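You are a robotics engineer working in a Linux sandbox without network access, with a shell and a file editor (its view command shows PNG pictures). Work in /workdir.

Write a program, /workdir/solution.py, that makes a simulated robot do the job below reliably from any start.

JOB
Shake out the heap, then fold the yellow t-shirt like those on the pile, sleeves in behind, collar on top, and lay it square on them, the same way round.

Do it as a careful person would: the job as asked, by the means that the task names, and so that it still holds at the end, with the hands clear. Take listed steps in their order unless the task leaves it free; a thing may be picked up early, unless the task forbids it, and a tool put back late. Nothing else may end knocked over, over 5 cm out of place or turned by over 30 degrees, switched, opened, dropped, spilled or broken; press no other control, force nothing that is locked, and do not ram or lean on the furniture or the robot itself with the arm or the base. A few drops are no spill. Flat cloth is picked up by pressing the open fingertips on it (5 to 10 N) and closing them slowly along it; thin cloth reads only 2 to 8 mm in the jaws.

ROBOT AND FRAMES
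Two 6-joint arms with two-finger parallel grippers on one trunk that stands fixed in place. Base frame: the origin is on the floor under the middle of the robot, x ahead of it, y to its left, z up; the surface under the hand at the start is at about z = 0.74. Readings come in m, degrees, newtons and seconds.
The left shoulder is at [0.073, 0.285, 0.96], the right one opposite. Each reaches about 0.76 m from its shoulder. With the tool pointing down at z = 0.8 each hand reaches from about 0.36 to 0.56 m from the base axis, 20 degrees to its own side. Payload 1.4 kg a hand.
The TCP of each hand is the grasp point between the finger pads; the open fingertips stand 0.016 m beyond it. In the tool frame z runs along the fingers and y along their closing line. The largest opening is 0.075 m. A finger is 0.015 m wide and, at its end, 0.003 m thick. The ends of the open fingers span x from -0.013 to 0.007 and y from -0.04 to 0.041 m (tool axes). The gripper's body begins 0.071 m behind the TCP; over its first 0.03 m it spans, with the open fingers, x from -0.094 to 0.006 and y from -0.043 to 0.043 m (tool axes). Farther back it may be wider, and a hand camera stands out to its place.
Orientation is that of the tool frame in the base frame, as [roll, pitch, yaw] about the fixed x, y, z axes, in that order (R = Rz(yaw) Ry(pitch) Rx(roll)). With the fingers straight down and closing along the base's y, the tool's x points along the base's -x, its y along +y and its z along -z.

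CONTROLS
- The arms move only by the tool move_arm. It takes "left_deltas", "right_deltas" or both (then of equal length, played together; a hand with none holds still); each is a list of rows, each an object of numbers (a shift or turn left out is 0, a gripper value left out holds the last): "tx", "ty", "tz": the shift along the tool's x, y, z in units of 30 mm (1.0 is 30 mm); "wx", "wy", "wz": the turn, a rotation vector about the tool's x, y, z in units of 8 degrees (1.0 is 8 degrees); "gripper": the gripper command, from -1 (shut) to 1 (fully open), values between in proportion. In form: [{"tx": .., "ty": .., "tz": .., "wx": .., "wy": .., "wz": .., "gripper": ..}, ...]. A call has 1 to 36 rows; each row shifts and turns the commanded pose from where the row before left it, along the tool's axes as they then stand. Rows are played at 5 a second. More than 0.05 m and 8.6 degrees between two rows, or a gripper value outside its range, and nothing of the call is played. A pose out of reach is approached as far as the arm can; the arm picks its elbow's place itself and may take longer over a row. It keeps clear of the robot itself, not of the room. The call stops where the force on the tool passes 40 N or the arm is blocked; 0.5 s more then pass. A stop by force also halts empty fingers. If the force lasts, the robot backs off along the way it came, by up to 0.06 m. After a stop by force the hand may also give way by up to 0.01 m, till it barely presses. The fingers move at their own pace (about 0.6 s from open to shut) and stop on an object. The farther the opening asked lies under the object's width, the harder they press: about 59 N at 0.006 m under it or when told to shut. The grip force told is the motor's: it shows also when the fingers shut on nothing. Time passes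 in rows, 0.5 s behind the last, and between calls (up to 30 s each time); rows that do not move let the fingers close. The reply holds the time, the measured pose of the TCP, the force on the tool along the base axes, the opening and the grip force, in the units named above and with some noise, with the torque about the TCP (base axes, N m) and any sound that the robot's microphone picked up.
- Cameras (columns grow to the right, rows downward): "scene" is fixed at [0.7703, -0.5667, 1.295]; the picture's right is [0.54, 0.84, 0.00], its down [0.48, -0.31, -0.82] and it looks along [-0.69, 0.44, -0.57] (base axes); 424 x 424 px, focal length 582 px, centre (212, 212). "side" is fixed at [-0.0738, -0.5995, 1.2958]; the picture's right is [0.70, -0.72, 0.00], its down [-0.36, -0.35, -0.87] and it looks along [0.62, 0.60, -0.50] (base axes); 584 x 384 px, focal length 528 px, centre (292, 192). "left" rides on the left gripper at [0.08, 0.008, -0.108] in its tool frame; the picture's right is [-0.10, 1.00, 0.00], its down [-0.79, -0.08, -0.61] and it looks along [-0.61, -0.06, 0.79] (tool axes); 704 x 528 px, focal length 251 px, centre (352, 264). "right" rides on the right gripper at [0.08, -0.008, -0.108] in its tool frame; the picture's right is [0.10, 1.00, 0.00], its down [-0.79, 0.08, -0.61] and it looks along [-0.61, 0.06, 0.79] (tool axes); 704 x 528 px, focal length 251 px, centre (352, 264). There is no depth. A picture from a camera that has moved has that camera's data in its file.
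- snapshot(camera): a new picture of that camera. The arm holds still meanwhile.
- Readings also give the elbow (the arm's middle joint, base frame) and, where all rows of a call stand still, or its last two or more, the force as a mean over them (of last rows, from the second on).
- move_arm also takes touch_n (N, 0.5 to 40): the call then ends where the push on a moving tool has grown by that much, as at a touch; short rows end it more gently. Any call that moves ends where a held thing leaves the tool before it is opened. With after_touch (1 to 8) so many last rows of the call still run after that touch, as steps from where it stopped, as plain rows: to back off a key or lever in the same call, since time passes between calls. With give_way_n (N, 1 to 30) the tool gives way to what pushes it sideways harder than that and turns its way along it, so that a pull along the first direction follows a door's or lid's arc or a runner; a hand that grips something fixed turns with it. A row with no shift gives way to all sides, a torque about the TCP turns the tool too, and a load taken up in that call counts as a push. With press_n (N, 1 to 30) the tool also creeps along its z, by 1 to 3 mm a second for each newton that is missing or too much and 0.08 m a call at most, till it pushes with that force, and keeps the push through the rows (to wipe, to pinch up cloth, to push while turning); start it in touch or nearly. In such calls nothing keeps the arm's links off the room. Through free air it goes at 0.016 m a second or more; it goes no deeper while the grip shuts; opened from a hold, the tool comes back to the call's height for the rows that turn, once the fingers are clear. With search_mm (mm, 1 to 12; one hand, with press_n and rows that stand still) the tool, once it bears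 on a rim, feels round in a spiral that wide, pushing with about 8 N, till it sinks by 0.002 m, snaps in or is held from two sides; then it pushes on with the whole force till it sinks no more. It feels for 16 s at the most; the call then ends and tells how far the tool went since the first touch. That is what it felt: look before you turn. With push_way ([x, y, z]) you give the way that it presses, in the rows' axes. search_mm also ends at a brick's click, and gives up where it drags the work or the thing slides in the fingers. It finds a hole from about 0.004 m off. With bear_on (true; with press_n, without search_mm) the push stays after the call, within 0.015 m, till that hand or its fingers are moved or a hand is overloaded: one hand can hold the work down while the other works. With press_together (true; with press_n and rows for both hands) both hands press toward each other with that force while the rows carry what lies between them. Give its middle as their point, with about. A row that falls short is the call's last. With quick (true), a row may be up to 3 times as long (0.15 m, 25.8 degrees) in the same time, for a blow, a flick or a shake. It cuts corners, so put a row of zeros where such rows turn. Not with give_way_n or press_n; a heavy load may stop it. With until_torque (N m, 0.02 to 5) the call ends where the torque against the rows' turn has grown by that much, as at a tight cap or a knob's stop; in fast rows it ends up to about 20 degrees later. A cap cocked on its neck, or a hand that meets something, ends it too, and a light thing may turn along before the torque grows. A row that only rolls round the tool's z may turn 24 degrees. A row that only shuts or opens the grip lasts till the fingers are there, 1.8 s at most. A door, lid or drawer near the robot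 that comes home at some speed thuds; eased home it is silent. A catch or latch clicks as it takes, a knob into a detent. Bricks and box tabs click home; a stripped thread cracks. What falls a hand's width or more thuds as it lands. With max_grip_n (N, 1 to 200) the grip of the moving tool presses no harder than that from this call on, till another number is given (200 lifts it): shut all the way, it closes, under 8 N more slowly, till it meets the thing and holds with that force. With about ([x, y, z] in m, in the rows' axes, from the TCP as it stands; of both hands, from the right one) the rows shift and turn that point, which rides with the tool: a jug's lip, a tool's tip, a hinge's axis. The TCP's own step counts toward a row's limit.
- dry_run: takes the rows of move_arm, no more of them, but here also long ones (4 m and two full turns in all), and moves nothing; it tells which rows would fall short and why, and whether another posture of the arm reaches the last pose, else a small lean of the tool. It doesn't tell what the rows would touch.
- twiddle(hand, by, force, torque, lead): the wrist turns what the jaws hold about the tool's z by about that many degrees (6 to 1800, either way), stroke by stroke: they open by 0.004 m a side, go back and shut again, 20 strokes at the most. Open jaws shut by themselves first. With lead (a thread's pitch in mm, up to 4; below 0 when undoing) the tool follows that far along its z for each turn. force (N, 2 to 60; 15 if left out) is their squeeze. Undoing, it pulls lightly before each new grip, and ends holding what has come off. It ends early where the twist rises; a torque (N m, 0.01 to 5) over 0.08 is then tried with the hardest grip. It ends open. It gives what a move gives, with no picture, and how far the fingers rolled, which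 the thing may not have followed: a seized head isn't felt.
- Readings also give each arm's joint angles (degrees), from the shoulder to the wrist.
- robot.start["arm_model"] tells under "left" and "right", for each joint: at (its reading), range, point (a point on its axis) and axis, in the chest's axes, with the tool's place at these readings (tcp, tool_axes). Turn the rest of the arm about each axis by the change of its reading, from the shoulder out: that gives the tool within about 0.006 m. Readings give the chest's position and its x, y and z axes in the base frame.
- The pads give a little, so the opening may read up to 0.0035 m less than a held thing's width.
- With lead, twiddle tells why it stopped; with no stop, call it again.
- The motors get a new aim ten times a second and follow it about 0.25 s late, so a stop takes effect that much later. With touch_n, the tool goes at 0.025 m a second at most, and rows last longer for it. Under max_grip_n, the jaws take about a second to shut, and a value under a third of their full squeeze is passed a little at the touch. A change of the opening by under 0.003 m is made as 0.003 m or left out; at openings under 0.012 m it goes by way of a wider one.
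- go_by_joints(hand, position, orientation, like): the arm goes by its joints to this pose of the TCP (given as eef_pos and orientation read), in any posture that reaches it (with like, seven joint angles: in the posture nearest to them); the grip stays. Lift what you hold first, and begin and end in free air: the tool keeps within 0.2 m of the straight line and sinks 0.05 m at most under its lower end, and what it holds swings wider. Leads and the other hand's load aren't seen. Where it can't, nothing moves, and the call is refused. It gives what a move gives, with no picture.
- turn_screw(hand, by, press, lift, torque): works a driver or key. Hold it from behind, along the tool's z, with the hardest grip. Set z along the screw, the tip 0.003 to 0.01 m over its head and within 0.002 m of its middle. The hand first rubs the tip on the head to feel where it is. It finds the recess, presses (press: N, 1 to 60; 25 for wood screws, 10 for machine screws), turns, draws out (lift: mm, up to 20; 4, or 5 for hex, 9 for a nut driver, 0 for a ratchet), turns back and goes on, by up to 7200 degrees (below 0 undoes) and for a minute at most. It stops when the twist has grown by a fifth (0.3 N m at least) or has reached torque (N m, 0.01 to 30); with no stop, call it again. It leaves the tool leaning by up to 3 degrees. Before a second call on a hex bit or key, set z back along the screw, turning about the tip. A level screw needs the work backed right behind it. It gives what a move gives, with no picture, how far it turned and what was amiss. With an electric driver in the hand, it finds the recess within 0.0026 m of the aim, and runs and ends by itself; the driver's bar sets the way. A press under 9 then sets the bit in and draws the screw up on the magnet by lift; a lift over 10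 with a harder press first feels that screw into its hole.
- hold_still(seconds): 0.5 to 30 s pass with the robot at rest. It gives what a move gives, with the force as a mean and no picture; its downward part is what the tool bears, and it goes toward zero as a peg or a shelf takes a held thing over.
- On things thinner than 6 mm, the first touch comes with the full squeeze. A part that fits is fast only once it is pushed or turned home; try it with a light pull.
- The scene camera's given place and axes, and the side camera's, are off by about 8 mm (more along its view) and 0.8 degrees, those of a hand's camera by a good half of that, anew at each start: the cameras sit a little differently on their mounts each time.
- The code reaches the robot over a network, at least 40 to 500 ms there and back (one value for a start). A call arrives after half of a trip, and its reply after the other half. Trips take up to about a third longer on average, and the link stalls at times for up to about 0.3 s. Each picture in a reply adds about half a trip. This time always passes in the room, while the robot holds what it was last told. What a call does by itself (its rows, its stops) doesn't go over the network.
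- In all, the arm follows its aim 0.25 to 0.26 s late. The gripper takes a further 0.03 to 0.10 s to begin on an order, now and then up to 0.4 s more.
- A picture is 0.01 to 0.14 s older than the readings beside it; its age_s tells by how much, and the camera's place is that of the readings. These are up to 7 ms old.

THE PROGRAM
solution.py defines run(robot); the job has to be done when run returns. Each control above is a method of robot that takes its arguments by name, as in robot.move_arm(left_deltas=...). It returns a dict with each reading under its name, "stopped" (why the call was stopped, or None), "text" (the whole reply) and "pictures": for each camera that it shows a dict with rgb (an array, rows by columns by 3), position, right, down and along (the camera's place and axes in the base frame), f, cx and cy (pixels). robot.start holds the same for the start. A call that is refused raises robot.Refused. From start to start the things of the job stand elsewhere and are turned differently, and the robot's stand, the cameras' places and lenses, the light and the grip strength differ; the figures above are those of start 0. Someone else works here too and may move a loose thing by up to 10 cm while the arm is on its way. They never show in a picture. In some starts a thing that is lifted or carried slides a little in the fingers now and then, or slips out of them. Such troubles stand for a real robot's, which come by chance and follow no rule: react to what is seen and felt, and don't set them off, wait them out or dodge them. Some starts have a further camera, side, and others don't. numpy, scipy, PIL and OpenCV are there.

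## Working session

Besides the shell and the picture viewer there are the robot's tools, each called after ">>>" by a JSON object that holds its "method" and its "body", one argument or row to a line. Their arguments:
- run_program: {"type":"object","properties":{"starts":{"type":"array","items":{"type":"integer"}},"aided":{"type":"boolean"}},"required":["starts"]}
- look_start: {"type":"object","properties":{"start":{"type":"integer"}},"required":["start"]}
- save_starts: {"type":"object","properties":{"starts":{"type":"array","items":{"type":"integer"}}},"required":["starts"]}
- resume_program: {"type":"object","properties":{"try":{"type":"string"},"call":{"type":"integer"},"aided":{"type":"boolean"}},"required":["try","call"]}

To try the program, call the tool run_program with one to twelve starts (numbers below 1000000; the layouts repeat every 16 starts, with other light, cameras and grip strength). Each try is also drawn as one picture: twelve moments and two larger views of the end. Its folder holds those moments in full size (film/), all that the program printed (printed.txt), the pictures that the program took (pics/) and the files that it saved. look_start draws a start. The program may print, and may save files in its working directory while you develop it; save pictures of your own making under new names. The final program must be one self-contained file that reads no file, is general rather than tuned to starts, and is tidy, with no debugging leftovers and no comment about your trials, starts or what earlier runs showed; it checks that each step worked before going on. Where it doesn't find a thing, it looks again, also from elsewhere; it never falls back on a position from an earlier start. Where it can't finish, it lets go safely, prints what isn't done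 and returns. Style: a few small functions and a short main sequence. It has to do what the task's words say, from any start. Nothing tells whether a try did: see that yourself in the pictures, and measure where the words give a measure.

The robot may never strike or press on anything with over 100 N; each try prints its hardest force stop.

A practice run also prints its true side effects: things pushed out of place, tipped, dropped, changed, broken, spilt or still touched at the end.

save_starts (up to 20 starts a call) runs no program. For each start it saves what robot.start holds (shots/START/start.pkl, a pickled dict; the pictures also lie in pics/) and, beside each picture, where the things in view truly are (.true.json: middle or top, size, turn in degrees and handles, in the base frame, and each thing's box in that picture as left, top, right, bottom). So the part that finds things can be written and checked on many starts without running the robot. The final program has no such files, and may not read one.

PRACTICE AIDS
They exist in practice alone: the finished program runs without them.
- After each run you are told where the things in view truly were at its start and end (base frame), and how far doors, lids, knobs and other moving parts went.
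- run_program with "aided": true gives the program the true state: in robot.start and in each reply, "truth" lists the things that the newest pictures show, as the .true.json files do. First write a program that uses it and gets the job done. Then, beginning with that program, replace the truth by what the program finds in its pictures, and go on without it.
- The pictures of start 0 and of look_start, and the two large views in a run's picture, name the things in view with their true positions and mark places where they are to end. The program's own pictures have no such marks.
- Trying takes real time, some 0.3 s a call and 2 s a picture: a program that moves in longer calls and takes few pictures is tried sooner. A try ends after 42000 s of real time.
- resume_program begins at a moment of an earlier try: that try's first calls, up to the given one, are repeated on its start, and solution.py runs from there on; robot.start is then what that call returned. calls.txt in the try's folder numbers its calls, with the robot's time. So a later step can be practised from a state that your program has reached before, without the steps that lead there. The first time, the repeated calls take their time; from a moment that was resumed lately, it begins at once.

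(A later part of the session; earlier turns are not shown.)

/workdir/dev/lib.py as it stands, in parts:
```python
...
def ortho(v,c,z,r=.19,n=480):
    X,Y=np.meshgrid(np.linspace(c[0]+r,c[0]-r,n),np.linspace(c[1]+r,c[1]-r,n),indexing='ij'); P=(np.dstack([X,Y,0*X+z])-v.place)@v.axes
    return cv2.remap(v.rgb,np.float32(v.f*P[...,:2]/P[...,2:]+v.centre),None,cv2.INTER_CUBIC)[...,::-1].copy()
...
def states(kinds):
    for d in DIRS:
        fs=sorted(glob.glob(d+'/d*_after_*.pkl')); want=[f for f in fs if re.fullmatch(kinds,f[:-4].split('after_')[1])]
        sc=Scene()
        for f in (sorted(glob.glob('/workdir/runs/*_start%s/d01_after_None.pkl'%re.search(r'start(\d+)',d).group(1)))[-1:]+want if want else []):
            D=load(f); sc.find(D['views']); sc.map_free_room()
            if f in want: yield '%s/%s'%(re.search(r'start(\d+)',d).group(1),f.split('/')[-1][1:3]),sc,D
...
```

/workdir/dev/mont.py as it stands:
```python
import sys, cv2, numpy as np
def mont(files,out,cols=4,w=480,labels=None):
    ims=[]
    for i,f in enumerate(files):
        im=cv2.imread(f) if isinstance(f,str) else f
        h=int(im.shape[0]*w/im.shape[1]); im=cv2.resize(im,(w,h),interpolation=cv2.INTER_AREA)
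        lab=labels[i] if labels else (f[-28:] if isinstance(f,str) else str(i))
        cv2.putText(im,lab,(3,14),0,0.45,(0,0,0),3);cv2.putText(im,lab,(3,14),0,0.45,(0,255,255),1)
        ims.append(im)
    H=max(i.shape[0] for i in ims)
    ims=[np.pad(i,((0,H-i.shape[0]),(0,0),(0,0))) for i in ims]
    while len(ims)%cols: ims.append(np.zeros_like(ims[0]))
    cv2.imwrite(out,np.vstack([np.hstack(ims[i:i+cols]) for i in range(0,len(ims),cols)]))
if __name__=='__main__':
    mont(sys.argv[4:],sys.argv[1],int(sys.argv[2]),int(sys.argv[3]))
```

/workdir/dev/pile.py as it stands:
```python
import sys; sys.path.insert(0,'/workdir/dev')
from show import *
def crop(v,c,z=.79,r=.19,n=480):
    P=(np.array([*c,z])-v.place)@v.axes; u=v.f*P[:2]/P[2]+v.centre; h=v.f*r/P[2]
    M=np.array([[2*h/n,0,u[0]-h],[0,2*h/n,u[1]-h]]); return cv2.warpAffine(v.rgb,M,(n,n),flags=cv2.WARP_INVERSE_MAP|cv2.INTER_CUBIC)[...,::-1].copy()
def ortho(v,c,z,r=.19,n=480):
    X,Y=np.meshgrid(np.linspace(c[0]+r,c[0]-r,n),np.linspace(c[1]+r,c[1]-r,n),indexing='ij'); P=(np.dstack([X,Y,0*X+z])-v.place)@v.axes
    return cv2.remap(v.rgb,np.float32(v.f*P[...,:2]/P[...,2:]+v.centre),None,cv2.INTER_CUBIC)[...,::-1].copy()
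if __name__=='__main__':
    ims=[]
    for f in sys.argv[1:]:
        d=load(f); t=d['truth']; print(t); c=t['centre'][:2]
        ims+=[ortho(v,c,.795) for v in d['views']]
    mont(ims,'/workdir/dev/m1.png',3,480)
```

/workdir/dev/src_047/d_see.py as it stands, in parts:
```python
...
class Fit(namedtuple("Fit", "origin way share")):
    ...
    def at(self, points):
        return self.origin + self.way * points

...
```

```bash
cd /workdir; cat dev/t3.py dev/lib.py dev/dry2.py; cat dev/seq.py; ls runs/047_start68 | head -50; ls runs/047_start68/pics | head
```

```text
from lib import *
NM=dict(shake=shake_out,sleeves=spread_by_sleeves,flat=lay_flat,sides=fold_sides,pile=fold_onto_pile,off=take_off_pile); out={}
for name,sc,D in states('shake|sleeves|flat|sides'):
    k,n=name.split('/'); d=[d for d in DIRS if d.endswith('start'+k)][0]
    done=[NM[m] for g in sorted(glob.glob(d+'/d*_after_*.pkl')) for m in [g[:-4].split('after_')[1]] if g.split('/')[-1][1:3]<=n and m in NM]
    st=next_step(sc,done); x=''
    if st[0] is shake_out:
        thin=1-cv2.blur(np.float32(sc.shirt),(41,41)); p=corner(sc.shirt,lambda P:read_map(thin,P)-4*abs(P-st[1])-20*sc.awkward('right',P),0)
        C=np.array([complex(*q[:2]) for q in D['truth']['own_corners']]); i=abs(C-p).argmin(); x='='+'HhsS'[i]+'%d'%(100*abs(C-p)[i])
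    out.setdefault((done[-1].__name__,st[0].__name__),[]).append(name+x)
for k in sorted(out): print(*k,len(out[k]),' '.join(out[k]))
import sys,os,glob,re,pickle; sys.path.insert(0,'/workdir/dev')
for _f in sorted(glob.glob('/workdir/src/[a-g]_*.py')): exec(compile(open(_f).read(),_f,'exec'))
from mont import mont
LOG=DUMP=lambda *a,**k:None; RIG=[None]; V={}
def load(f):
    d=pickle.load(open(f,'rb')); d['views']=[View(cv2.imdecode(v[0],1),*v[1:]) for v in d['views']]; return d
def ortho(v,c,z,r=.19,n=480):
    X,Y=np.meshgrid(np.linspace(c[0]+r,c[0]-r,n),np.linspace(c[1]+r,c[1]-r,n),indexing='ij'); P=(np.dstack([X,Y,0*X+z])-v.place)@v.axes
    return cv2.remap(v.rgb,np.float32(v.f*P[...,:2]/P[...,2:]+v.centre),None,cv2.INTER_CUBIC)[...,::-1].copy()
opt=dict((a[1:]+'=').split('=')[:2] for a in sys.argv[1:] if a[0]=='-')
DIRS=sum((sorted(glob.glob('/workdir/runs/%s*'%d)) for d in sys.argv[1:] if d[0]!='-'),[])
def states(kinds):
    for d in DIRS:
        fs=sorted(glob.glob(d+'/d*_after_*.pkl')); want=[f for f in fs if re.fullmatch(kinds,f[:-4].split('after_')[1])]
        sc=Scene()
        for f in (sorted(glob.glob('/workdir/runs/*_start%s/d01_after_None.pkl'%re.search(r'start(\d+)',d).group(1)))[-1:]+want if want else []):
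            D=load(f); sc.find(D['views']); sc.map_free_room()
            if f in want: yield '%s/%s'%(re.search(r'start(\d+)',d).group(1),f.split('/')[-1][1:3]),sc,D
def calls_of(d):
    fh=open(d+'/calls.pkl','rb'); L=[]
    try:
        while 1: L.append(pickle.load(fh))
    except Exception: return L
def rig_of(d,reading):
    r=Rig.__new__(Rig); r.reading=reading; r.errors=pickle.load(open(sorted(glob.glob(d+'/d*.pkl'))[0],'rb'))['errors']; return r
"""dry2.py DUMPS [-s also shake_out] [-n only choose]: the chosen step on a kinematic stand-in (no cloth) in saved scenes; report strain along all rows."""
import pickle,sys,os,glob,time,numpy as np
from scipy.spatial.transform import Rotation as Rot
FILES=[os.path.abspath(a) for a in sys.argv[1:] if a[0]!='-']; os.makedirs('/tmp/dry',exist_ok=True); os.chdir('/tmp/dry')
exec(compile(open('/workdir/solution.py').read(),'solution.py','exec'))
def load(f):
    d=pickle.load(open(f,'rb')); return [View(cv2.imdecode(v[0],1),*v[1:]) for v in d['views']]
class R:
    class Refused(Exception): pass
    def __init__(s,st): s.start=st; s.r=dict(st); s.n=0; s.worst=(0,); s.rows=[]; s.gap=(999,); s.leans=[]
    def move_arm(s,quick=False,**kw):
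        r=dict(s.r); s.n+=1
        for i in range(len(kw['left_deltas'])):
            J={}
            for h in HANDS:
                w=kw[h+'_deltas'][i]; p=np.array(r[h+'_eef_pos']); A=Rot.from_euler('xyz',r[h+'_orientation'],degrees=True).as_matrix()
                t=np.array([w['tx'],w['ty'],w['tz']])*.03; o=np.array([w['wx'],w['wy'],w['wz']])*8; k=3 if quick else 1
                assert np.linalg.norm(t)<=.05*k and np.linalg.norm(o)<=8.6*k
                p=p+A@t; A=A@Rot.from_rotvec(o,degrees=True).as_matrix(); P=pose_of(h,p+A@TCP_TO_TIP,A); J[h]=joints_for(h,P); s.rows.append((h,P))
                r[h+'_eef_pos']=list(p); r[h+'_orientation']=list(Rot.from_matrix(A).as_euler('xyz',degrees=True)); r[h+'_gripper_width']=max(.003,(w['gripper']+1)*.0375)
            e=strain(rig,scene,J); e[272:286]*=min(p[2] for _,p in s.rows[-2:])>.735; j=int(e.argmax())
            D=np.linalg.norm(balls('left',J['left'])[:,None]-balls('right',J['right']),axis=2)-RADII[:,None]-RADII; s.gap=min(s.gap,(int(1e3*D.min()),'%d-%d'%divmod(int(D.argmin()),16),s.n))
            if e[j]>s.worst[0]: s.worst=(round(float(e[j]),3),('arm%d-%d'%divmod(j,16) if j<256 else 'trunk%d-%d'%divmod(j-256,8) if j<272 else 'room%d-%d'%divmod(j-272,7) if j<286 else 'joint%d'%(j-286)),'call',s.n,s.rows[-2][1].round(2).tolist(),s.rows[-1][1].round(2).tolist())
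        span=np.linalg.norm(np.subtract(r['left_eef_pos'],r['right_eef_pos'])); r['right_wrist_force']=[0,10.*(span>(.385 if abs(r["left_eef_pos"][1]-r["right_eef_pos"][1])<.25 else .46)),0]
        P=dict(s.rows[-2:]); w=unit(flat(P['left'])-flat(P['right']))/1j; ax=axes_at(P)
        if r['left_gripper_width']<.01: s.leans.append(' '.join('%s(%d,%d,%d)'%(h[0],k*np.degrees(np.arcsin((flat(ax[h][:,2])/w).imag)),np.degrees(np.arcsin((flat(ax[h][:,2])/w).real)),(np.angle(flat(ax[h][:,1])/w,deg=1)+90)%180-90) for h,k in zip(HANDS,(-1,1))))
        r['text']=''; r['t']+=.2*len(kw['left_deltas'])+.7; s.r=r; return r
    def hold_still(s,seconds): return s.r
    def snapshot(s,camera): return dict(pictures={camera:s.start['pictures'][camera]})
V.update(eval(os.environ.get('V','{}')))
DUMP=lambda *a,**k:None
places=[]; _bp=Scene.best_place
def best_place(*a):
    p=_bp(*a); places.append(p); c=(p.at(np.array(a[1]))-MAP_CORNER)/CELL; cv2.polylines(IM[-1],[np.int32(np.c_[c.imag,c.real])],True,{10:(255,0,0),5:(0,0,255)}.get(a[2],(0,150,0)),2); return p
Scene.best_place=best_place

IM=[];LABS=[]; NOTES=[]
TE=[0]
def trailing_end(rig,scene,hand,inset=0):
    TE[0]+=not inset
    return flat(rig.pose['right'])+(.08+.08j if hand=='right' else .2j if TE[0]%6==1 else .31j)
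_pinch=pinch
def pinch(rig,scene,pl,*a,**k):
    for h,p in pl.items():
        c=(p-MAP_CORNER)/CELL
        if robot.n<3: cv2.circle(IM[-1],(int(c.imag),int(c.real)),4,(255,0,0) if h=='left' else (0,0,255),-1)
    return _pinch(rig,scene,pl,*a,**k)
def LOG(rig,*a):
    if a[0] in ('neckline','own') or str(a[0])[:4] in ('area','pile') or (a[0]=='strained' and not a[1]): NOTES.append(' '.join(map(str,a[:-1] if a[0]=='strained' else a)))
for f in FILES:
    robot=R(pickle.load(open('/workdir/shots/0/start.pkl','rb'))); rig=RIG[0]=Rig(robot); scene=Scene(); IM.append(None)
    k=re.search(r'start(\d+)',f).group(1)
    for g in [sorted(glob.glob('/workdir/runs/*_start%s/d01_after_None.pkl'%k))[-1],f]: scene.find(load(g)); scene.map_free_room()
    scene.find=lambda v:True; scene.map_free_room=lambda:None; scene.look(rig); robot.worst=(0,); robot.gap=(999,); robot.leans=[]; robot.n=0; NOTES.clear(); IM[-1]=mosaic(scene.maps)[...,::-1].copy(); e=''; n=len(places)
    if '-m' in sys.argv: IM[-1][scene.to_things<0]//=2; IM[-1][~scene.bare,0]=255; IM[-1][abs(scene.to_pile)<.003]=0
    INV={b:globals()[a] for a,b in NAMES.items()}; last=[shake_out]+[INV[n] for g in sorted(glob.glob(os.path.dirname(f)+'/d*_after_*.pkl')) for n in [g[:-4].split('after_')[1]] if g<=f and n in INV]; TE[0]=0
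    step=next_step(scene,last); name=step and NAMES[step[0].__name__]
    try: step and (name!='shake' or '-s' in sys.argv) and '-n' not in sys.argv and step[0](rig,scene,0,*step[1:])
    except Interrupted as x: e=repr(x)
    LABS.append(f.split('start')[-1][:6]+' '+str(name))
    if name=='shake' and step[1]: c=(step[1]-MAP_CORNER)/CELL; cv2.circle(IM[-1],(int(c.imag),int(c.real)),7,(0,0,0),2)
    pass; print(f[14:17],LABS[-1],*(NOTES if '-l' not in sys.argv else [robot.gap]+[robot.leans[i]+' |' for i in (0,-2,-1) if robot.leans]),'cost %.3f'%places[-1].share**.5 if len(places)>n else '',robot.worst if robot.worst[0]>(.0125 if 'trunk' in str(robot.worst) else .006) else '',e)
sys.path.insert(0,'/workdir/dev'); from mont import mont
mont([i[60:370,80:500][::-1,::-1].copy() for i in IM],'/workdir/dev/m1.png',7,275,LABS)
"""seq.py RUN [-k=kinds] : all states after steps -> dev/m1.png"""
import sys; sys.path.insert(0,'/workdir/dev')
from pile import *
import re,os
ims=[];labs=[]; COL=[(255,0,0),(255,200,0),(0,0,255),(255,0,255)]
opt=dict(a[1:].split('=') for a in sys.argv[1:] if a[0]=='-'); kinds=opt.get('k','shake|sleeves')
for d in sum((sorted(glob.glob('/workdir/runs/%s*'%d)) for d in sys.argv[1:] if d[0]!='-'),[]):
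    k=re.search(r'start(\d+)',d).group(1); txt=open(d+'/log.txt').read(); ms=list(re.finditer(r'(d\d+_after_(\S+)) ',txt))
    for m,n in zip(ms,ms[1:]+[None]):
        if not re.fullmatch(kinds,m.group(2)): continue
        D=load(d+'/'+m.group(1)+'.pkl'); t=D['truth']; im=mosaic([table_map(v) for v in D['views']])[...,::-1].copy(); seg=txt[m.end():n and n.start()]
        if t:
            for p,c in zip(t['own_corners'],COL): q=(complex(*p[:2])-MAP_CORNER)/CELL; cv2.circle(im,(int(q.imag),int(q.real)),3,c,-1)
        nk=re.search(r'neckline \[(.*?)\]',seg); sh=re.search(r'near (\S+) \S+ far (\S+) \S+ top (\S+)',seg)
        ims.append(im[60:370,80:500][::-1,::-1].copy()); labs.append('%s %s%s>%s'%(k,m.group(1)[1:3],m.group(2)[:2],n and n.group(2)[:2])+(' n%d'%(1e3*np.mean(list(map(float,nk.group(1).split())))) if nk else '')+(' '+'/'.join(x[2:] for x in sh.groups()) if sh else ''))
mont(ims,'/workdir/dev/m1.png',min(len(ims),int(opt.get('c',7))),int(opt.get('w',275)),labs)
calls.pkl
calls.txt
d01_after_None.pkl
d02_tip.pkl
d03_tip.pkl
d04_tip.pkl
d05_tip.pkl
d06_tip.pkl
d07_tip.pkl
d08_after_shake.pkl
d09_tip.pkl
d10_tip.pkl
d11_tip.pkl
d12_tip.pkl
d13_tip.pkl
d14_tip.pkl
d15_after_shake!.pkl
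d16_tip.pkl
d17_tip.pkl
d18_tip.pkl
d19_tip.pkl
d20_tip.pkl
d21_tip.pkl
d22_after_shake!.pkl
d23_tip.pkl
d24_tip.pkl
d25_tip.pkl
d26_tip.pkl
d27_tip.pkl
d28_after_shake.pkl
d29_tip.pkl
d30_tip.pkl
d31_tip.pkl
d32_tip.pkl
d33_tip.pkl
d34_tip.pkl
d35_after_shake.pkl
film
film.png
log.txt
pics
printed.txt
solution.py
000_left.json
000_left.png
000_right.json
000_right.png
000_scene.json
000_scene.png
000_side.json
000_side.png
001_left.json
001_left.png
```

```bash
cd /workdir; cat dev/tips3.py; grep -v -E "pressed|level|stretch|shut" runs/047_start68/log.txt | cut -c1-170 | tail -32; cd dev; python3 tips3.py ../runs/047_start68
```

```text
"""tips3.py RUNDIRPREFIX..: whole views before the trailing-end pinches, with truth corners and the pinch"""
import sys; sys.path.insert(0,'/workdir/dev')
from pile import *
import re
ims=[];labs=[]; opt=dict(a[1:].split('=') for a in sys.argv[1:] if a[0]=='-'); COL=[(255,0,0),(255,200,0),(0,0,255),(255,0,255),(0,255,0)]
for d in sum((sorted(glob.glob('/workdir/runs/%s*'%d)) for d in sys.argv[1:] if d[0]!='-'),[]):
    f=None
    for l in open(d+'/log.txt'):
        m=re.search(r'(d\d+_\S+) call',l)
        if m: f=m.group(1)
        if 'pressed' in l: P=eval(l.split('pressed')[1])
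        if 'shut' in l and f.endswith('tip'):
            for h,w in eval(l.split('shut')[1]):
                if opt.get('h',h[0])!=h[0]: continue
                D=load(d+'/'+f+'.pkl'); p=P[h][2]; v=D['views'][0]; c=np.array([.34,p[1]+(.09 if h=='right' else -.09)]); r=.17; im=ortho(v,c,.743,r,400)
                px=lambda q:(int(200-(q[1]-c[1])/r*200),int(200-(q[0]-c[0])/r*200))
                cv2.circle(im,px(p),20,(255,255,255),2); t=D['truth']
                if t:
                    for q,col in zip(t['own_corners']+[t['neck']],COL): cv2.circle(im,px(q),6,col,-1 if q[2]<.77 else 1)
                ims.append(im); labs.append('%s %s %s %.1f'%(d.split('start')[-1][:3],f[:3],h[0],w*1e3))
mont(ims,'/workdir/dev/m1.png',min(len(ims),int(opt.get('c',8))),int(opt.get('w',240)),labs)
 592.7  6935 length 0.414
 592.7  6938 d21_tip call 283 open 0.21 own [[0.355, -0.328, 0.763], [0.304, -0.308, 0.742], [0.428, -0.34, 0.741], [0.369, -0.489, 0.946]] neck [0.375, -0.405, 0.782] to
 597.8  7012 INTERRUPTED Interrupted('a hand did not get to its place')
 626.1  7202 d22_after_shake! call 298 open 0.2 own [[0.354, -0.218, 0.742], [0.316, -0.229, 0.742], [0.432, -0.272, 0.741], [0.317, -0.131, 0.741]] neck [0.388, -0.254, 
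 626.1  7202 area 0.026 whole 0.27 -46 near 0.38 13 far 0.27 -46 top 0.39 -12 other 0.46 48 stray 0.228
 654.4  7526 length 0.38
 660.7  7577 d23_tip call 311 open 0.31 own [[0.288, -0.43, 0.742], [0.288, -0.539, 0.741], [0.299, -0.6, 0.741], [0.3, -0.341, 0.75]] neck [0.415, -0.541, 0.742] top 0.8
 681.4  7801 length 0.472
 688.1  7857 d24_tip call 323 open 0.38 own [[0.294, -0.335, 0.767], [0.308, -0.243, 0.744], [0.42, -0.319, 0.741], [0.325, -0.658, 0.751]] neck [0.444, -0.464, 0.742] to
 709.8  8084 length 0.47
 716.5  8144 d25_tip call 335 open 0.34 own [[0.427, -0.417, 0.759], [0.305, -0.631, 0.754], [0.306, -0.369, 0.745], [0.454, -0.256, 0.745]] neck [0.337, -0.259, 0.742] t
 738.4  8389 length 0.48
 745.2  8437 d26_tip call 347 open 0.33 own [[0.435, -0.241, 0.745], [0.357, -0.392, 0.741], [0.272, -0.489, 0.741], [0.396, -0.394, 0.778]] neck [0.339, -0.629, 0.771] t
 767.0  8627 length 0.538
 767.0  8629 d27_tip call 356 open 0.31 own [[0.355, -0.52, 0.961], [0.392, -0.38, 0.758], [0.274, -0.178, 0.742], [0.289, -0.399, 0.745]] neck [0.366, -0.259, 0.742] top
 814.2  8874 d28_after_shake call 379 open 0.52 own [[0.478, -0.562, 0.747], [0.455, -0.31, 0.748], [0.183, -0.122, 0.762], [0.561, -0.344, 0.747]] neck [0.38, -0.163, 0.
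 814.2  8874 area 0.070 whole 0.43 63 near 0.62 27 far 0.42 -46 top 0.62 29 other 0.95 69 stray 0.125
 814.2  8874 neckline [0.018 0.018 0.022]
 845.3  9026 length 0.41
 851.7  9053 d29_tip call 392 open 0.33 own [[0.366, -0.322, 0.742], [0.322, -0.415, 0.744], [0.256, -0.659, 0.758], [0.354, -0.393, 0.745]] neck [0.43, -0.523, 0.742] to
 872.9  9198 length 0.358
 879.0  9229 d30_tip call 404 open 0.3 own [[0.331, -0.655, 0.777], [0.355, -0.413, 0.784], [0.289, -0.393, 0.741], [0.319, -0.497, 0.77]] neck [0.424, -0.423, 0.742] top
 896.2  9359 length 0.412
 902.5  9389 d31_tip call 416 open 0.3 own [[0.374, -0.305, 0.741], [0.335, -0.445, 0.742], [0.268, -0.585, 0.768], [0.385, -0.278, 0.749]] neck [0.365, -0.507, 0.741] to
 918.9  9578 length 0.458
 925.4  9624 d32_tip call 428 open 0.34 own [[0.24, -0.357, 0.742], [0.369, -0.246, 0.742], [0.418, -0.382, 0.741], [0.328, -0.636, 0.758]] neck [0.388, -0.408, 0.793] to
 946.6  9787 length 0.482
 953.2  9843 d33_tip call 440 open 0.36 own [[0.299, -0.444, 0.742], [0.322, -0.621, 0.76], [0.34, -0.372, 0.742], [0.298, -0.284, 0.745]] neck [0.38, -0.22, 0.743] top 0
 975.4 10140 length 0.484
 975.4 10143 d34_tip call 449 open 0.29 own [[0.341, -0.243, 0.758], [0.42, -0.234, 0.742], [0.26, -0.428, 0.744], [0.409, -0.423, 0.784]] neck [0.331, -0.494, 0.946] top
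1022.6 10632 d35_after_shake call 471 open 0.34 own [[0.261, -0.193, 0.763], [0.218, -0.189, 0.745], [0.467, -0.328, 0.741], [0.373, -0.439, 0.745]] neck [0.45, -0.543, 0
1022.6 10632 area 0.044 whole 0.33 50 near 0.55 31 far 0.32 -59 top 0.54 3 other 0.54 40 stray 0.096
```

View /workdir/dev/m1.png

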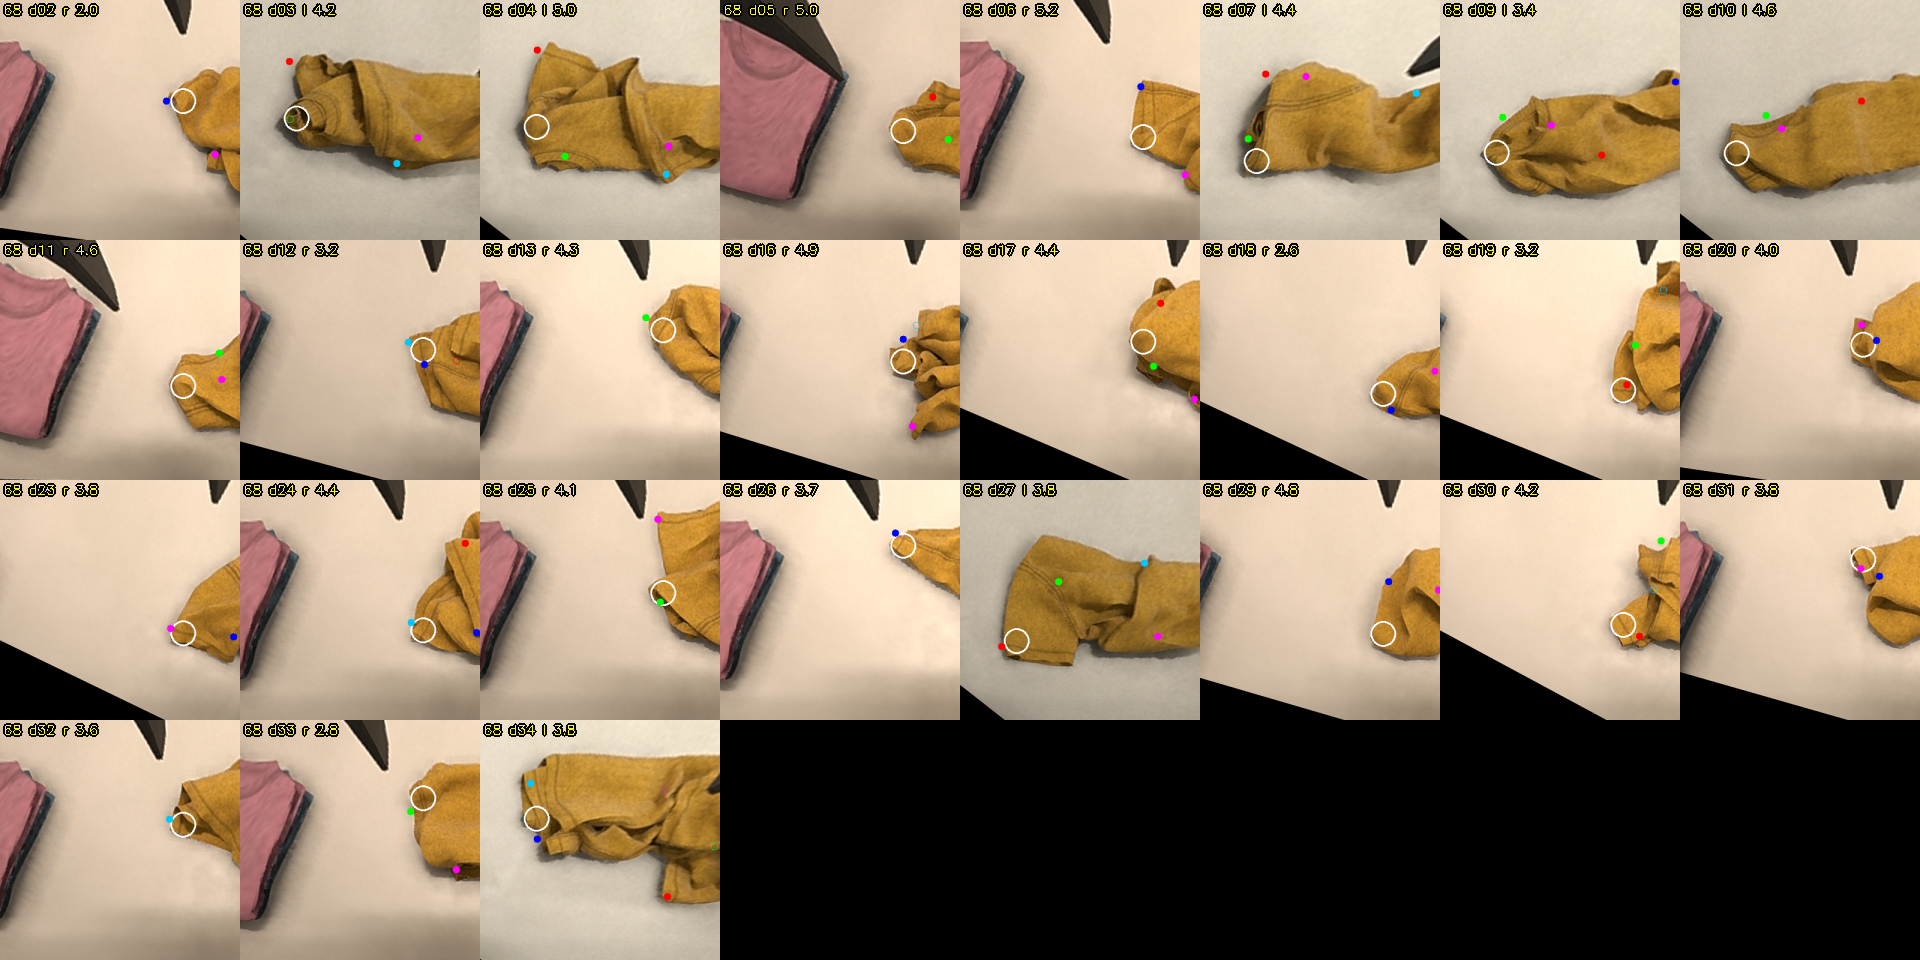

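```bash
cd /workdir; sed -n 1,12p runs/047_start68/calls.txt | cut -c1-250; sed -n 385,396p runs/047_start68/calls.txt | cut -c1-250; ls runs/047_start68/pics | grep png | wc -l; cat dev/chain2.py; cd dev; python3 chain2.py 047 046
```

```text
1 0.1 s snapshot
2 0.2 s snapshot
3 3.1 s move_arm
4 3.1 s snapshot
5 3.3 s snapshot
6 5.7 s move_arm
7 5.8 s snapshot
8 5.9 s snapshot
9 7.6 s move_arm
10 7.6 s snapshot
11 7.8 s snapshot
12 10.0 s move_arm
385 839.1 s move_arm
386 841.9 s move_arm
387 845.3 s move_arm
388 845.4 s snapshot
389 848.1 s move_arm
390 850.3 s move_arm
391 851.7 s move_arm
392 851.8 s snapshot
393 854.3 s move_arm
394 855.1 s move_arm
395 862.5 s move_arm
396 863.8 s move_arm
96
"""per hang: held corner (cm off), measured length, corners near the tip (cm behind), hand, width, span"""
import sys,re,glob,pickle,numpy as np
N=['H','h','s','S','N']
for d in sum((sorted(glob.glob('/workdir/runs/%s*'%d)) for d in sys.argv[1:] if d[0]!='-'),[]):
    fh=open(d+'/calls.pkl','rb'); CL=[]
    try:
        while 1: CL.append(pickle.load(fh))
    except Exception: pass
    txt=open(d+'/log.txt').read(); out=[]
    for seg in re.split(r'(?m)^(?=.* length |.*_after_)',txt):
        m=re.search(r'(d\d+)_after_(\S+)',seg)
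        if m:
            if out: print(d[-2:],m.group(1),' | '.join(out))
            out=[]; continue
        m=re.match(r'\s*(\S+)\s+\S+ length (\S+)',seg); f=re.search(r'(d\d+_tip)',seg)
        if not m or not f or 'pressed' not in seg: continue
        c=min(CL,key=lambda c:abs(c[3]['t']-float(m.group(1)))); o=c[5]['right'][:3].copy()
        t=pickle.load(open(d+'/'+f.group(1)+'.pkl','rb'))['truth']; C=np.array(t['own_corners']+[t['neck']])
        P=eval(re.search(r'pressed (.*)',seg).group(1)); h=list(P)[0]; p=np.array(P[h][2])
        if h=='right': o=np.array([.3,o[1]-.1,.76])
        dist=np.linalg.norm(C-o,axis=1); back=p[1]+.02-C[:,1]+(C[:,2]-.74); st=re.findall(r'stretch \S+ (\S+)',seg)
        out.append('%s %s>%s %s%s'%(''.join('%s%d'%(N[i],dist[i]*100) for i in np.argsort(dist) if dist[i]<.11) or 'x',m.group(2)[1:4],''.join('%s%d'%(N[i],back[i]*100) for i in np.argsort(back) if back[i]<.09) or 'x',h[0].upper(),st[-1][1:4] if st else ''))
64 d04 s2 .47>S2H4 R | S1 .48>h0s8 L.48
64 d06 s2 .49>H1S7 L.52
64 d17 S9N10 .34>h1s7H7 R | h5 .43>S1N6 R | S2 .49>s1h7 L.48
64 d21 h4 .47>S0N7 R | S1 .54>h2 L.46 | S1 .57>h0 L.48
64 d23 s2 .51>H2 L.48
65 d08 S5 .43>h1s6 R | h5 .37>S1N4s6 R | s2 .48>H0S6 R | H1 .53>N2 L.47 | H1 .53>N2s6 L.46 | H1 .53>N2s3 L.45
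65 d10 h2 .53>S0 L.52
65 d16 s4 .50>H1S3 L.47 | s4 .52>S0H2 L.47 | s3 .52>H4S6 R | H6 .45>s0N8 R | s3 .50>H0 L.49
66 d03 s4 .52>H0 L.49
67 d04 s1 .49>H0S3 L.47 | s1 .53>H-1S7 L.53
68 d08 s5 .44>H0S6 R | H1 .5>s1N4 L.45 | H1 .53>s2N6 L.47 | H2 .54>s6 R | s6N8 .47>H2 R | H5 .45>N2s4 L.40
68 d15 h3 .53>N3 L.45 | h3 .53>N6S8 L.47 | h2 .52>N7S7 R | N1S10 .41>h0H4 R | h1H3 .45>N0 R
68 d22 s6N8 .41>H2S5h6 R | H4 .39>s4N4 R | s5h6 .38>H3 R | H4 .39>s2N6 R | s1 .45>S1H3 R | S4 .41>h0s3H4 L
68 d28 s2h8 .38>S1 R | S4 .47>h0s7 R | h1 .47>S1N1 R | N4 .48>H1 R | H2 .53>s0N8 L.54
68 d35 s6 .41>H2 R | H5 .35>s4N7 R | s4 .41>S2H4 R | S3 .45>h0 R | h2 .48>N0S7 R | N1 .48>h1H3 L.50
69 d08 h5H8 .35>s1S4N6 R | S3s5 .41>h4 R | h2 .40>S3 R | S5 .44>h0s3 R | h1 .55>S1 L.51
69 d11 s2H10 .47>S1 R | S1 .55>h1 L.49
69 d13 s2 .52>H0S6 L.52
70 d03 s1 .51>H0S6 L.47
71 d04 S2 .42>s1h3 R | s1 .56>H1 L.48
72 d04 H3 .42>N4s5 R | N1 .51>H0h6 L.49
72 d08 h4 .46>S0N8 R | S1 .50>s0h3 L.46 | S1 .53>s0h3 L.48
72 d10 h2 .55>S0 L.50
72 d15 s2 .53>S0H6 L.47 | s2 .53>S1H6 L.45 | s4 .53>S1H3 R | S2 .54>h0 L.52
72 d17 s2 .53>H0S8 L.50
73 d06 S0 .49>h0s1 L.45 | S1 .49>s2h4 R | s1 .56>H0S5 L.50
74 d05 s3N10 .44>H5S6h8 R | x .39>h0s7 R | h2 .56>S0 L.51
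74 d12 s2 .50>S0H7 L.47 | s3 .51>S0H6 R | S3 .52>s0h3 L.47 | S3 .54>s0h2 L.47 | S2 .55>s1h2 R | s3 .55>H0 L.48
74 d19 s2 .54>S1H5 L.49
74 d23 H3 .48>s0N6 R | s4 .52>H0 L.47 | s5 .54>H0 L.51
75 d03 s1 .51>H0S5 L.47
52 d03 s4 .51>H0 L.50
53 d09 h3H8 .37>s2S2N7 R | s2S3 .41>h4 R | h7 .44>N4S7 R | N2 .47>x L.46 | N2 .50>H8 L.47 | N3 .52>h7H7 L.48
53 d11 H7 .5>N3 L.48
53 d17 h7 .47>N1s4 L.40 | h7 .50>N4 R | N6 .44>H2h2 R | H3h3 .40>s1N8 R | s1 .52>H0S2 L.51
54 d03 s1 .51>H0S8 L.49
55 d04 S2 .42>s1h4 R | s3 .54>H0 L.52
56 d08 H2 .41>N4s4 R | N2s10 .40>H1h4 R | H6h8 .39>S0N5s8 R | S1 .49>s0h2 L.43 | S1 .52>s0h6 L.43 | S1 .51>s0h8 L.48
56 d13 h3 .43>S0N3 R | N2S10 .45>h2 R | h4 .45>N1s7 R | N2 .47>h2 L.48
56 d15 s2 .54>H0S7 L.52
57 d05 S1 .46>h0s6 L.46 | S3 .50>h0 R | h2 .49>S1 L.5
57 d12 S2 .49>h1s2 L.42 | S5 .5>s1h1 R | s4h9 .41>S2 R | H8 .41>N3s8 R | N3 .48>h4H5 L.47 | N3 .55>h4H6 L.48
57 d19 H6 .48>N2s3 L.44 | H5 .53>N1 L.44 | H4 .52>N1 R | N1 .47>H4 L.46 | N2 .49>x R | H7 .49>N0 L.43
58 d07 s1 .44>H4S8 R | H9 .36>h3s4N6 R | s9 .41>S0 R | S2 .52>h1s4 L.43 | S2 .56>h1 L.50
58 d10 s3 .54>S1H4 L.45 | s3 .53>H1S1 L.49
59 d07 S1 .47>s2h2 L.47 | S1 .53>h0s4 L.48 | S2 .50>h0s1 R | h1 .51>N3S6 L.45 | h1 .56>N2S5 L.51
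59 d10 H2 .49>s1N3 L.46 | H1 .52>s4N7 L.50
59 d13 N2s4 .45>H0 R | H2 .53>s1N7 L.54
59 d15 s0 .53>S1H3 L.50
60 d06 s4 .46>S2 R | S2 .48>s2h4 L.47 | S6 .49>s2h4 R | s2 .56>H1 L.52
61 d05 s1 .51>H0 L.47 | s4 .50>H2S6 R | H1 .55>N4s7 L.48
61 d07 h0 .50>S3N6 L.48
61 d13 S6N7 .42>h0H4 R | h3H5 .43>N3 R | N2s6 .41>h3H3 R | h2 .52>S0 L.5
61 d16 S2 .51>h0 L.47 | S2 .51>h0 L.48
62 d04 s1 .53>H0S6 L.46 | s1 .54>H0S7 L.50
62 d14 S2 .5>h3s4 L.45 | S2 .51>h1s2 L.46 | S4 .52>h2s3 R | h1 .52>S0 L.47 | h1 .54>S0 L.48 | h2 .53>S0 L.51
62 d19 S2 .52>s0h3 L.48 | S2 .53>s1h5 L.47 | S4 .53>s0h4 R | s0 .56>H0 L.51
63 d03 s3 .53>H1 L.51
63 d09 h4H8 .43>S1N8 R | S0 .48>h1s3 L.50
63 d12 s5 .45>H3S8 R | H2 .52>N6s6 L.48
63 d14 h2 .53>S6N8 L.49
```

```bash
cd /workdir; ls runs/047_start66/film; cat dev/tri.py | head -40; grep -h -E "pat" runs/047_start66/log.txt runs/047_start70/log.txt | cut -c1-140
```

```text
00_0s.png
01_19s.png
02_48s.png
03_69s.png
04_88s.png
05_107s.png
06_124s.png
07_157s.png
08_191s.png
09_233s.png
10_281s.png
11_336s.png
"""tri.py RUN...: flat / strip / final pictures with measures -> dev/m1.png"""
import sys; sys.path.insert(0,'/workdir/dev')
from pile import *
import re,os
exec(open('/workdir/src/e_scene.py').read()); LOG=lambda *a:0; RIG=[0]; V={}
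ims=[];labs=[]; mm=lambda p:(round(1e3*p.real),round(1e3*p.imag)); COL=[(255,0,0),(255,200,0),(0,0,255),(255,0,255)]
opt=dict(a[1:].split('=') for a in sys.argv[1:] if a[0]=='-'); kinds=opt.get('k','flat|sides|pile')
for d in sum((sorted(glob.glob('/workdir/runs/%s*'%d)) for d in sys.argv[1:] if d[0]!='-'),[]):
    k=re.search(r'start(\d+)',d).group(1); D=load(sorted(glob.glob('/workdir/runs/*_start%s/d01_after_None.pkl'%k))[-1]); pile=match(outline(largest_patch(pink(mosaic([table_map(v,.775) for v in D['views'][::-1]])))),FOLDED); shut=''
    for l in open(d+'/log.txt'):
        if 'shut' in l: shut='/'.join('%.1f'%(1e3*float(x)) for x in re.findall(r', (\d\.\d+)\)',l))
        if re.search('Error|INTERR|Interrupted:',l) and 'q' not in opt: print(d[14:],l[:110].strip())
        m=re.search(r'(d\d+_after_(%s)) '%kinds,l)
        if not m: continue
        D=load(d+'/'+m.group(1)+'.pkl'); t=D['truth']; s=Scene(); s.find(D['views']); lab=d[14:17]+' '+k+' '+m.group(1)[:3]; marks=[]; kind=m.group(2)
        if kind=='pile':
            c,z,r,v=pile.at(-.107),.795,.16,D['views'][2]; marks=[(p,(255,0,0),1) for p in pile.at(FOLDED[0])]; o=pile.own(outline(largest_patch(yellow(table_map(v,.792)[0])))[0])
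            txt=[[(round(s.max()*1e3),round(s.min()*1e3)) for s in (o.imag[abs(o.real-a)<.012] for a in (-.06,-.12,-.18)) if len(s)],'ends',round(o.real.min()*1e3),round(o.real.max()*1e3),'W %d'%(1e3*np.ptp(o.imag)),'fill %.2f'%(cv2.contourArea(np.float32(np.c_[o.real,o.imag]))/np.ptp(o.real)/np.ptp(o.imag))]
            if t: marks+=[(complex(*p[:2]),k2,4) for p,k2 in zip(t['own_corners'],COL)]+[(complex(*p[:2]),(0,120,0),4) for p in t['corners']]; txt=txt[-2:]; import json; P=[x for f in glob.glob('/workdir/shots/%d/pics/*.true.json'%(int(k)%16)) for x in (lambda j: j if isinstance(j,list) else j['things'])(json.load(open(f))) if 'pink' in x['name']][0]; tr=lambda p:mm((complex(*p[:2])-complex(*P['centre'][:2]))/towards(P['yaw']+90)); txt+=['low %d'%(1e3*min(p[2] for p in t['own_corners']+t['corners'])),'top',t['top_z'],'mid',tr(t['centre']),'neck',tr(t['neck']),[tr(p) for p in t['corners']],'fit',tr([pile.origin.real,pile.origin.imag]),round(np.angle(pile.way,deg=1)-P['yaw']-90)]
        else:
            c,z,r,v=MAP[s.shirt].mean(),.747,.26,D['views'][1]; st=match(outline(s.shirt),STRIP if kind=='sides' else FLAT,(-54,55)); n=s.collar(st); o=st.own(n or st.origin)
            txt=['len',round(1e3*(o.real-st.own(s.edge_from('left',st.at(-.3),-st.way)).real)),'way %d'%np.angle(st.way,deg=1),n and mm(n)]
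            if kind=='sides': txt+=[[(round(1e3*(st.own(s.edge_from('left',st.at(a),1j*st.way)).imag-o.imag)),round(1e3*(st.own(s.edge_from('right',st.at(a),-1j*st.way)).imag-o.imag))) for a in (-.07,-.215,-.35)]]
            if t and n: off=n-.011*st.way-complex(*t['neck'][:2]); marks=[(complex(*p[:2])+off,k2,4) for p,k2 in zip(t['own_corners'],COL)]
        im=ortho(v,(c.real,c.imag),z,r)
        for p,col,w in marks: cv2.circle(im,(int(240-(p-c).imag/r*240),int(240-(p-c).real/r*240)),w,col,-1)
        ims.append(im); labs.append(lab); print(lab,kind,shut,*[str(x).replace(' ','') for x in txt])
mont(ims,'/workdir/dev/m1.png',min(len(ims),int(opt.get('c',6))),int(opt.get('w',320)),labs)
 301.3  2997 pat -0.19 0.055 0.792 [0.4, -0.3, 0.7]
 304.7  3050 pat -0.19 0 0.793 [-0.4, -1.0, 1.5]
 308.1  3108 pat -0.19 -0.055 0.797 [-0.4, 0.2, 1.2]
 309.2  3133 pattop 0.819
 311.9  3161 pat -0.16 0.04 0.794 [-0.2, 0.3, 0.9]
 315.4  3209 pat -0.16 -0.04 0.795 [-0.8, -0.7, 1.4]
 316.4  3230 pattop 0.819
 319.2  3257 pat -0.07 0.05 0.797 [0.1, 0.1, 1.4]
 322.9  3309 pat -0.07 -0.05 0.796 [0.3, 0.4, 1.2]
 323.9  3331 pattop 0.815
 335.8  3341 d08_after_pat call 150 open 0.28 own [[0.421, 0.045, 0.791], [0.389, -0.059, 0.792], [0.376, 0.046, 0.79], [0.364, -0.018, 0.79
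 298.1  2876 pat -0.19 0.055 0.795 [-0.6, -0.2, 0.5]
 301.5  2919 pat -0.19 0 0.794 [-0.9, -0.5, 1.1]
 304.9  2964 pat -0.19 -0.055 0.796 [-0.6, 0.6, 0.6]
 305.9  2985 pattop 0.819
 308.6  3008 pat -0.16 0.04 0.795 [-0.1, 0.7, 1.3]
 312.0  3058 pat -0.16 -0.04 0.794 [-0.8, -0.2, 0.3]
 312.9  3081 pattop 0.819
 315.6  3114 pat -0.07 0.05 0.795 [-1.0, -0.1, 1.5]
 319.2  3170 pat -0.07 -0.05 0.796 [-0.7, 0.0, 1.3]
 320.2  3195 pattop 0.816
 332.1  3206 d08_after_pat call 150 open 0.27 own [[0.412, 0.101, 0.791], [0.413, 0.069, 0.79], [0.362, 0.119, 0.795], [0.393, 0.063, 0.801]
```

```bash
cd /workdir/dev; cat > t5.py <<'E'
from lib import *
ims=[];labs=[]
for name,sc,D in states('pat'):
    c=sc.pile.at(-0.108); v=D['views'][0]
    P=(np.array([c.real,c.imag,.79])-v.place)@v.axes; u=v.f*P[:2]/P[2]+v.centre
    im=cv2.getRectSubPix(v.rgb[...,::-1].copy(),(260,260),tuple(map(float,u))); ims.append(cv2.resize(im,(480,480),interpolation=cv2.INTER_CUBIC)); labs.append(name)
    ims.append(ortho(D['views'][2],[c.real,c.imag],.80,.16)); labs.append(str(D['truth']['top_z']))
    print(name,{k:v for k,v in D['truth'].items() if k not in('box','name')})
mont(ims[:16],'m1.png',4,480,labs[:16])
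E
python3 t5.py 047
```

```text
65/23 {'centre': [0.318, 0.184, 0.793], 'corners': [[0.191, 0.162, 0.798], [0.357, 0.051, 0.798], [0.442, 0.215, 0.784], [0.276, 0.301, 0.79]], 'top_z': 0.813, 'own_corners': [[0.408, 0.163, 0.802], [0.378, 0.109, 0.798], [0.374, 0.207, 0.791], [0.364, 0.135, 0.797]], 'lies_open': 0.27, 'neck': [0.404, 0.126, 0.786]}
66/08 {'centre': [0.327, 0.026, 0.794], 'corners': [[0.21, -0.004, 0.803], [0.393, -0.101, 0.797], [0.451, 0.085, 0.798], [0.264, 0.144, 0.789]], 'top_z': 0.815, 'own_corners': [[0.421, 0.045, 0.791], [0.389, -0.059, 0.792], [0.376, 0.046, 0.79], [0.364, -0.018, 0.797]], 'lies_open': 0.28, 'neck': [0.427, -0.021, 0.783]}
67/09 {'centre': [0.32, 0.087, 0.796], 'corners': [[0.211, 0.023, 0.79], [0.42, 0.014, 0.815], [0.439, 0.166, 0.786], [0.245, 0.18, 0.798]], 'top_z': 0.823, 'own_corners': [[0.449, 0.127, 0.787], [0.41, 0.023, 0.787], [0.365, 0.106, 0.787], [0.367, 0.039, 0.808]], 'lies_open': 0.26, 'neck': [0.421, 0.063, 0.794]}
69/20 {'centre': [0.371, 0.08, 0.794], 'corners': [[0.283, 0.161, 0.787], [0.268, 0.009, 0.793], [0.469, -0.015, 0.802], [0.468, 0.172, 0.794]], 'top_z': 0.814, 'own_corners': [[0.477, 0.103, 0.789], [0.469, 0.035, 0.787], [0.437, 0.102, 0.792], [0.426, 0.044, 0.799]], 'lies_open': 0.26, 'neck': [0.474, 0.063, 0.787]}
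70/08 {'centre': [0.326, 0.101, 0.795], 'corners': [[0.218, 0.033, 0.797], [0.412, -0.002, 0.791], [0.429, 0.188, 0.779], [0.237, 0.183, 0.787]], 'top_z': 0.816, 'own_corners': [[0.412, 0.101, 0.791], [0.413, 0.069, 0.79], [0.362, 0.119, 0.795], [0.393, 0.063, 0.801]], 'lies_open': 0.27, 'neck': [0.431, 0.083, 0.783]}
71/09 {'centre': [0.279, 0.101, 0.794], 'corners': [[0.166, 0.156, 0.799], [0.204, 0.001, 0.802], [0.41, 0.054, 0.811], [0.351, 0.213, 0.801]], 'top_z': 0.815, 'own_corners': [[0.355, 0.139, 0.8], [0.383, 0.099, 0.789], [0.286, 0.16, 0.791], [0.334, 0.075, 0.795]], 'lies_open': 0.26, 'neck': [0.387, 0.115, 0.787]}
72/22 {'centre': [0.3, 0.094, 0.794], 'corners': [[0.193, 0.024, 0.797], [0.391, 0.008, 0.808], [0.404, 0.176, 0.789], [0.214, 0.191, 0.801]], 'top_z': 0.82, 'own_corners': [[0.404, 0.122, 0.797], [0.368, 0.025, 0.801], [0.362, 0.097, 0.787], [0.352, 0.051, 0.803]], 'lies_open': 0.28, 'neck': [0.406, 0.081, 0.789]}
73/11 {'centre': [0.37, 0.17, 0.794], 'corners': [[0.25, 0.204, 0.798], [0.317, 0.054, 0.787], [0.5, 0.147, 0.805], [0.427, 0.285, 0.802]], 'top_z': 0.814, 'own_corners': [[0.461, 0.233, 0.785], [0.473, 0.185, 0.79], [0.409, 0.2, 0.79], [0.416, 0.136, 0.8]], 'lies_open': 0.25, 'neck': [0.471, 0.207, 0.788]}
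75/08 {'centre': [0.346, 0.088, 0.794], 'corners': [[0.238, 0.023, 0.79], [0.441, -0.012, 0.81], [0.461, 0.154, 0.79], [0.26, 0.18, 0.79]], 'top_z': 0.82, 'own_corners': [[0.428, 0.102, 0.793], [0.439, 0.047, 0.796], [0.377, 0.136, 0.797], [0.397, 0.041, 0.8]], 'lies_open': 0.27, 'neck': [0.452, 0.055, 0.79]}
```

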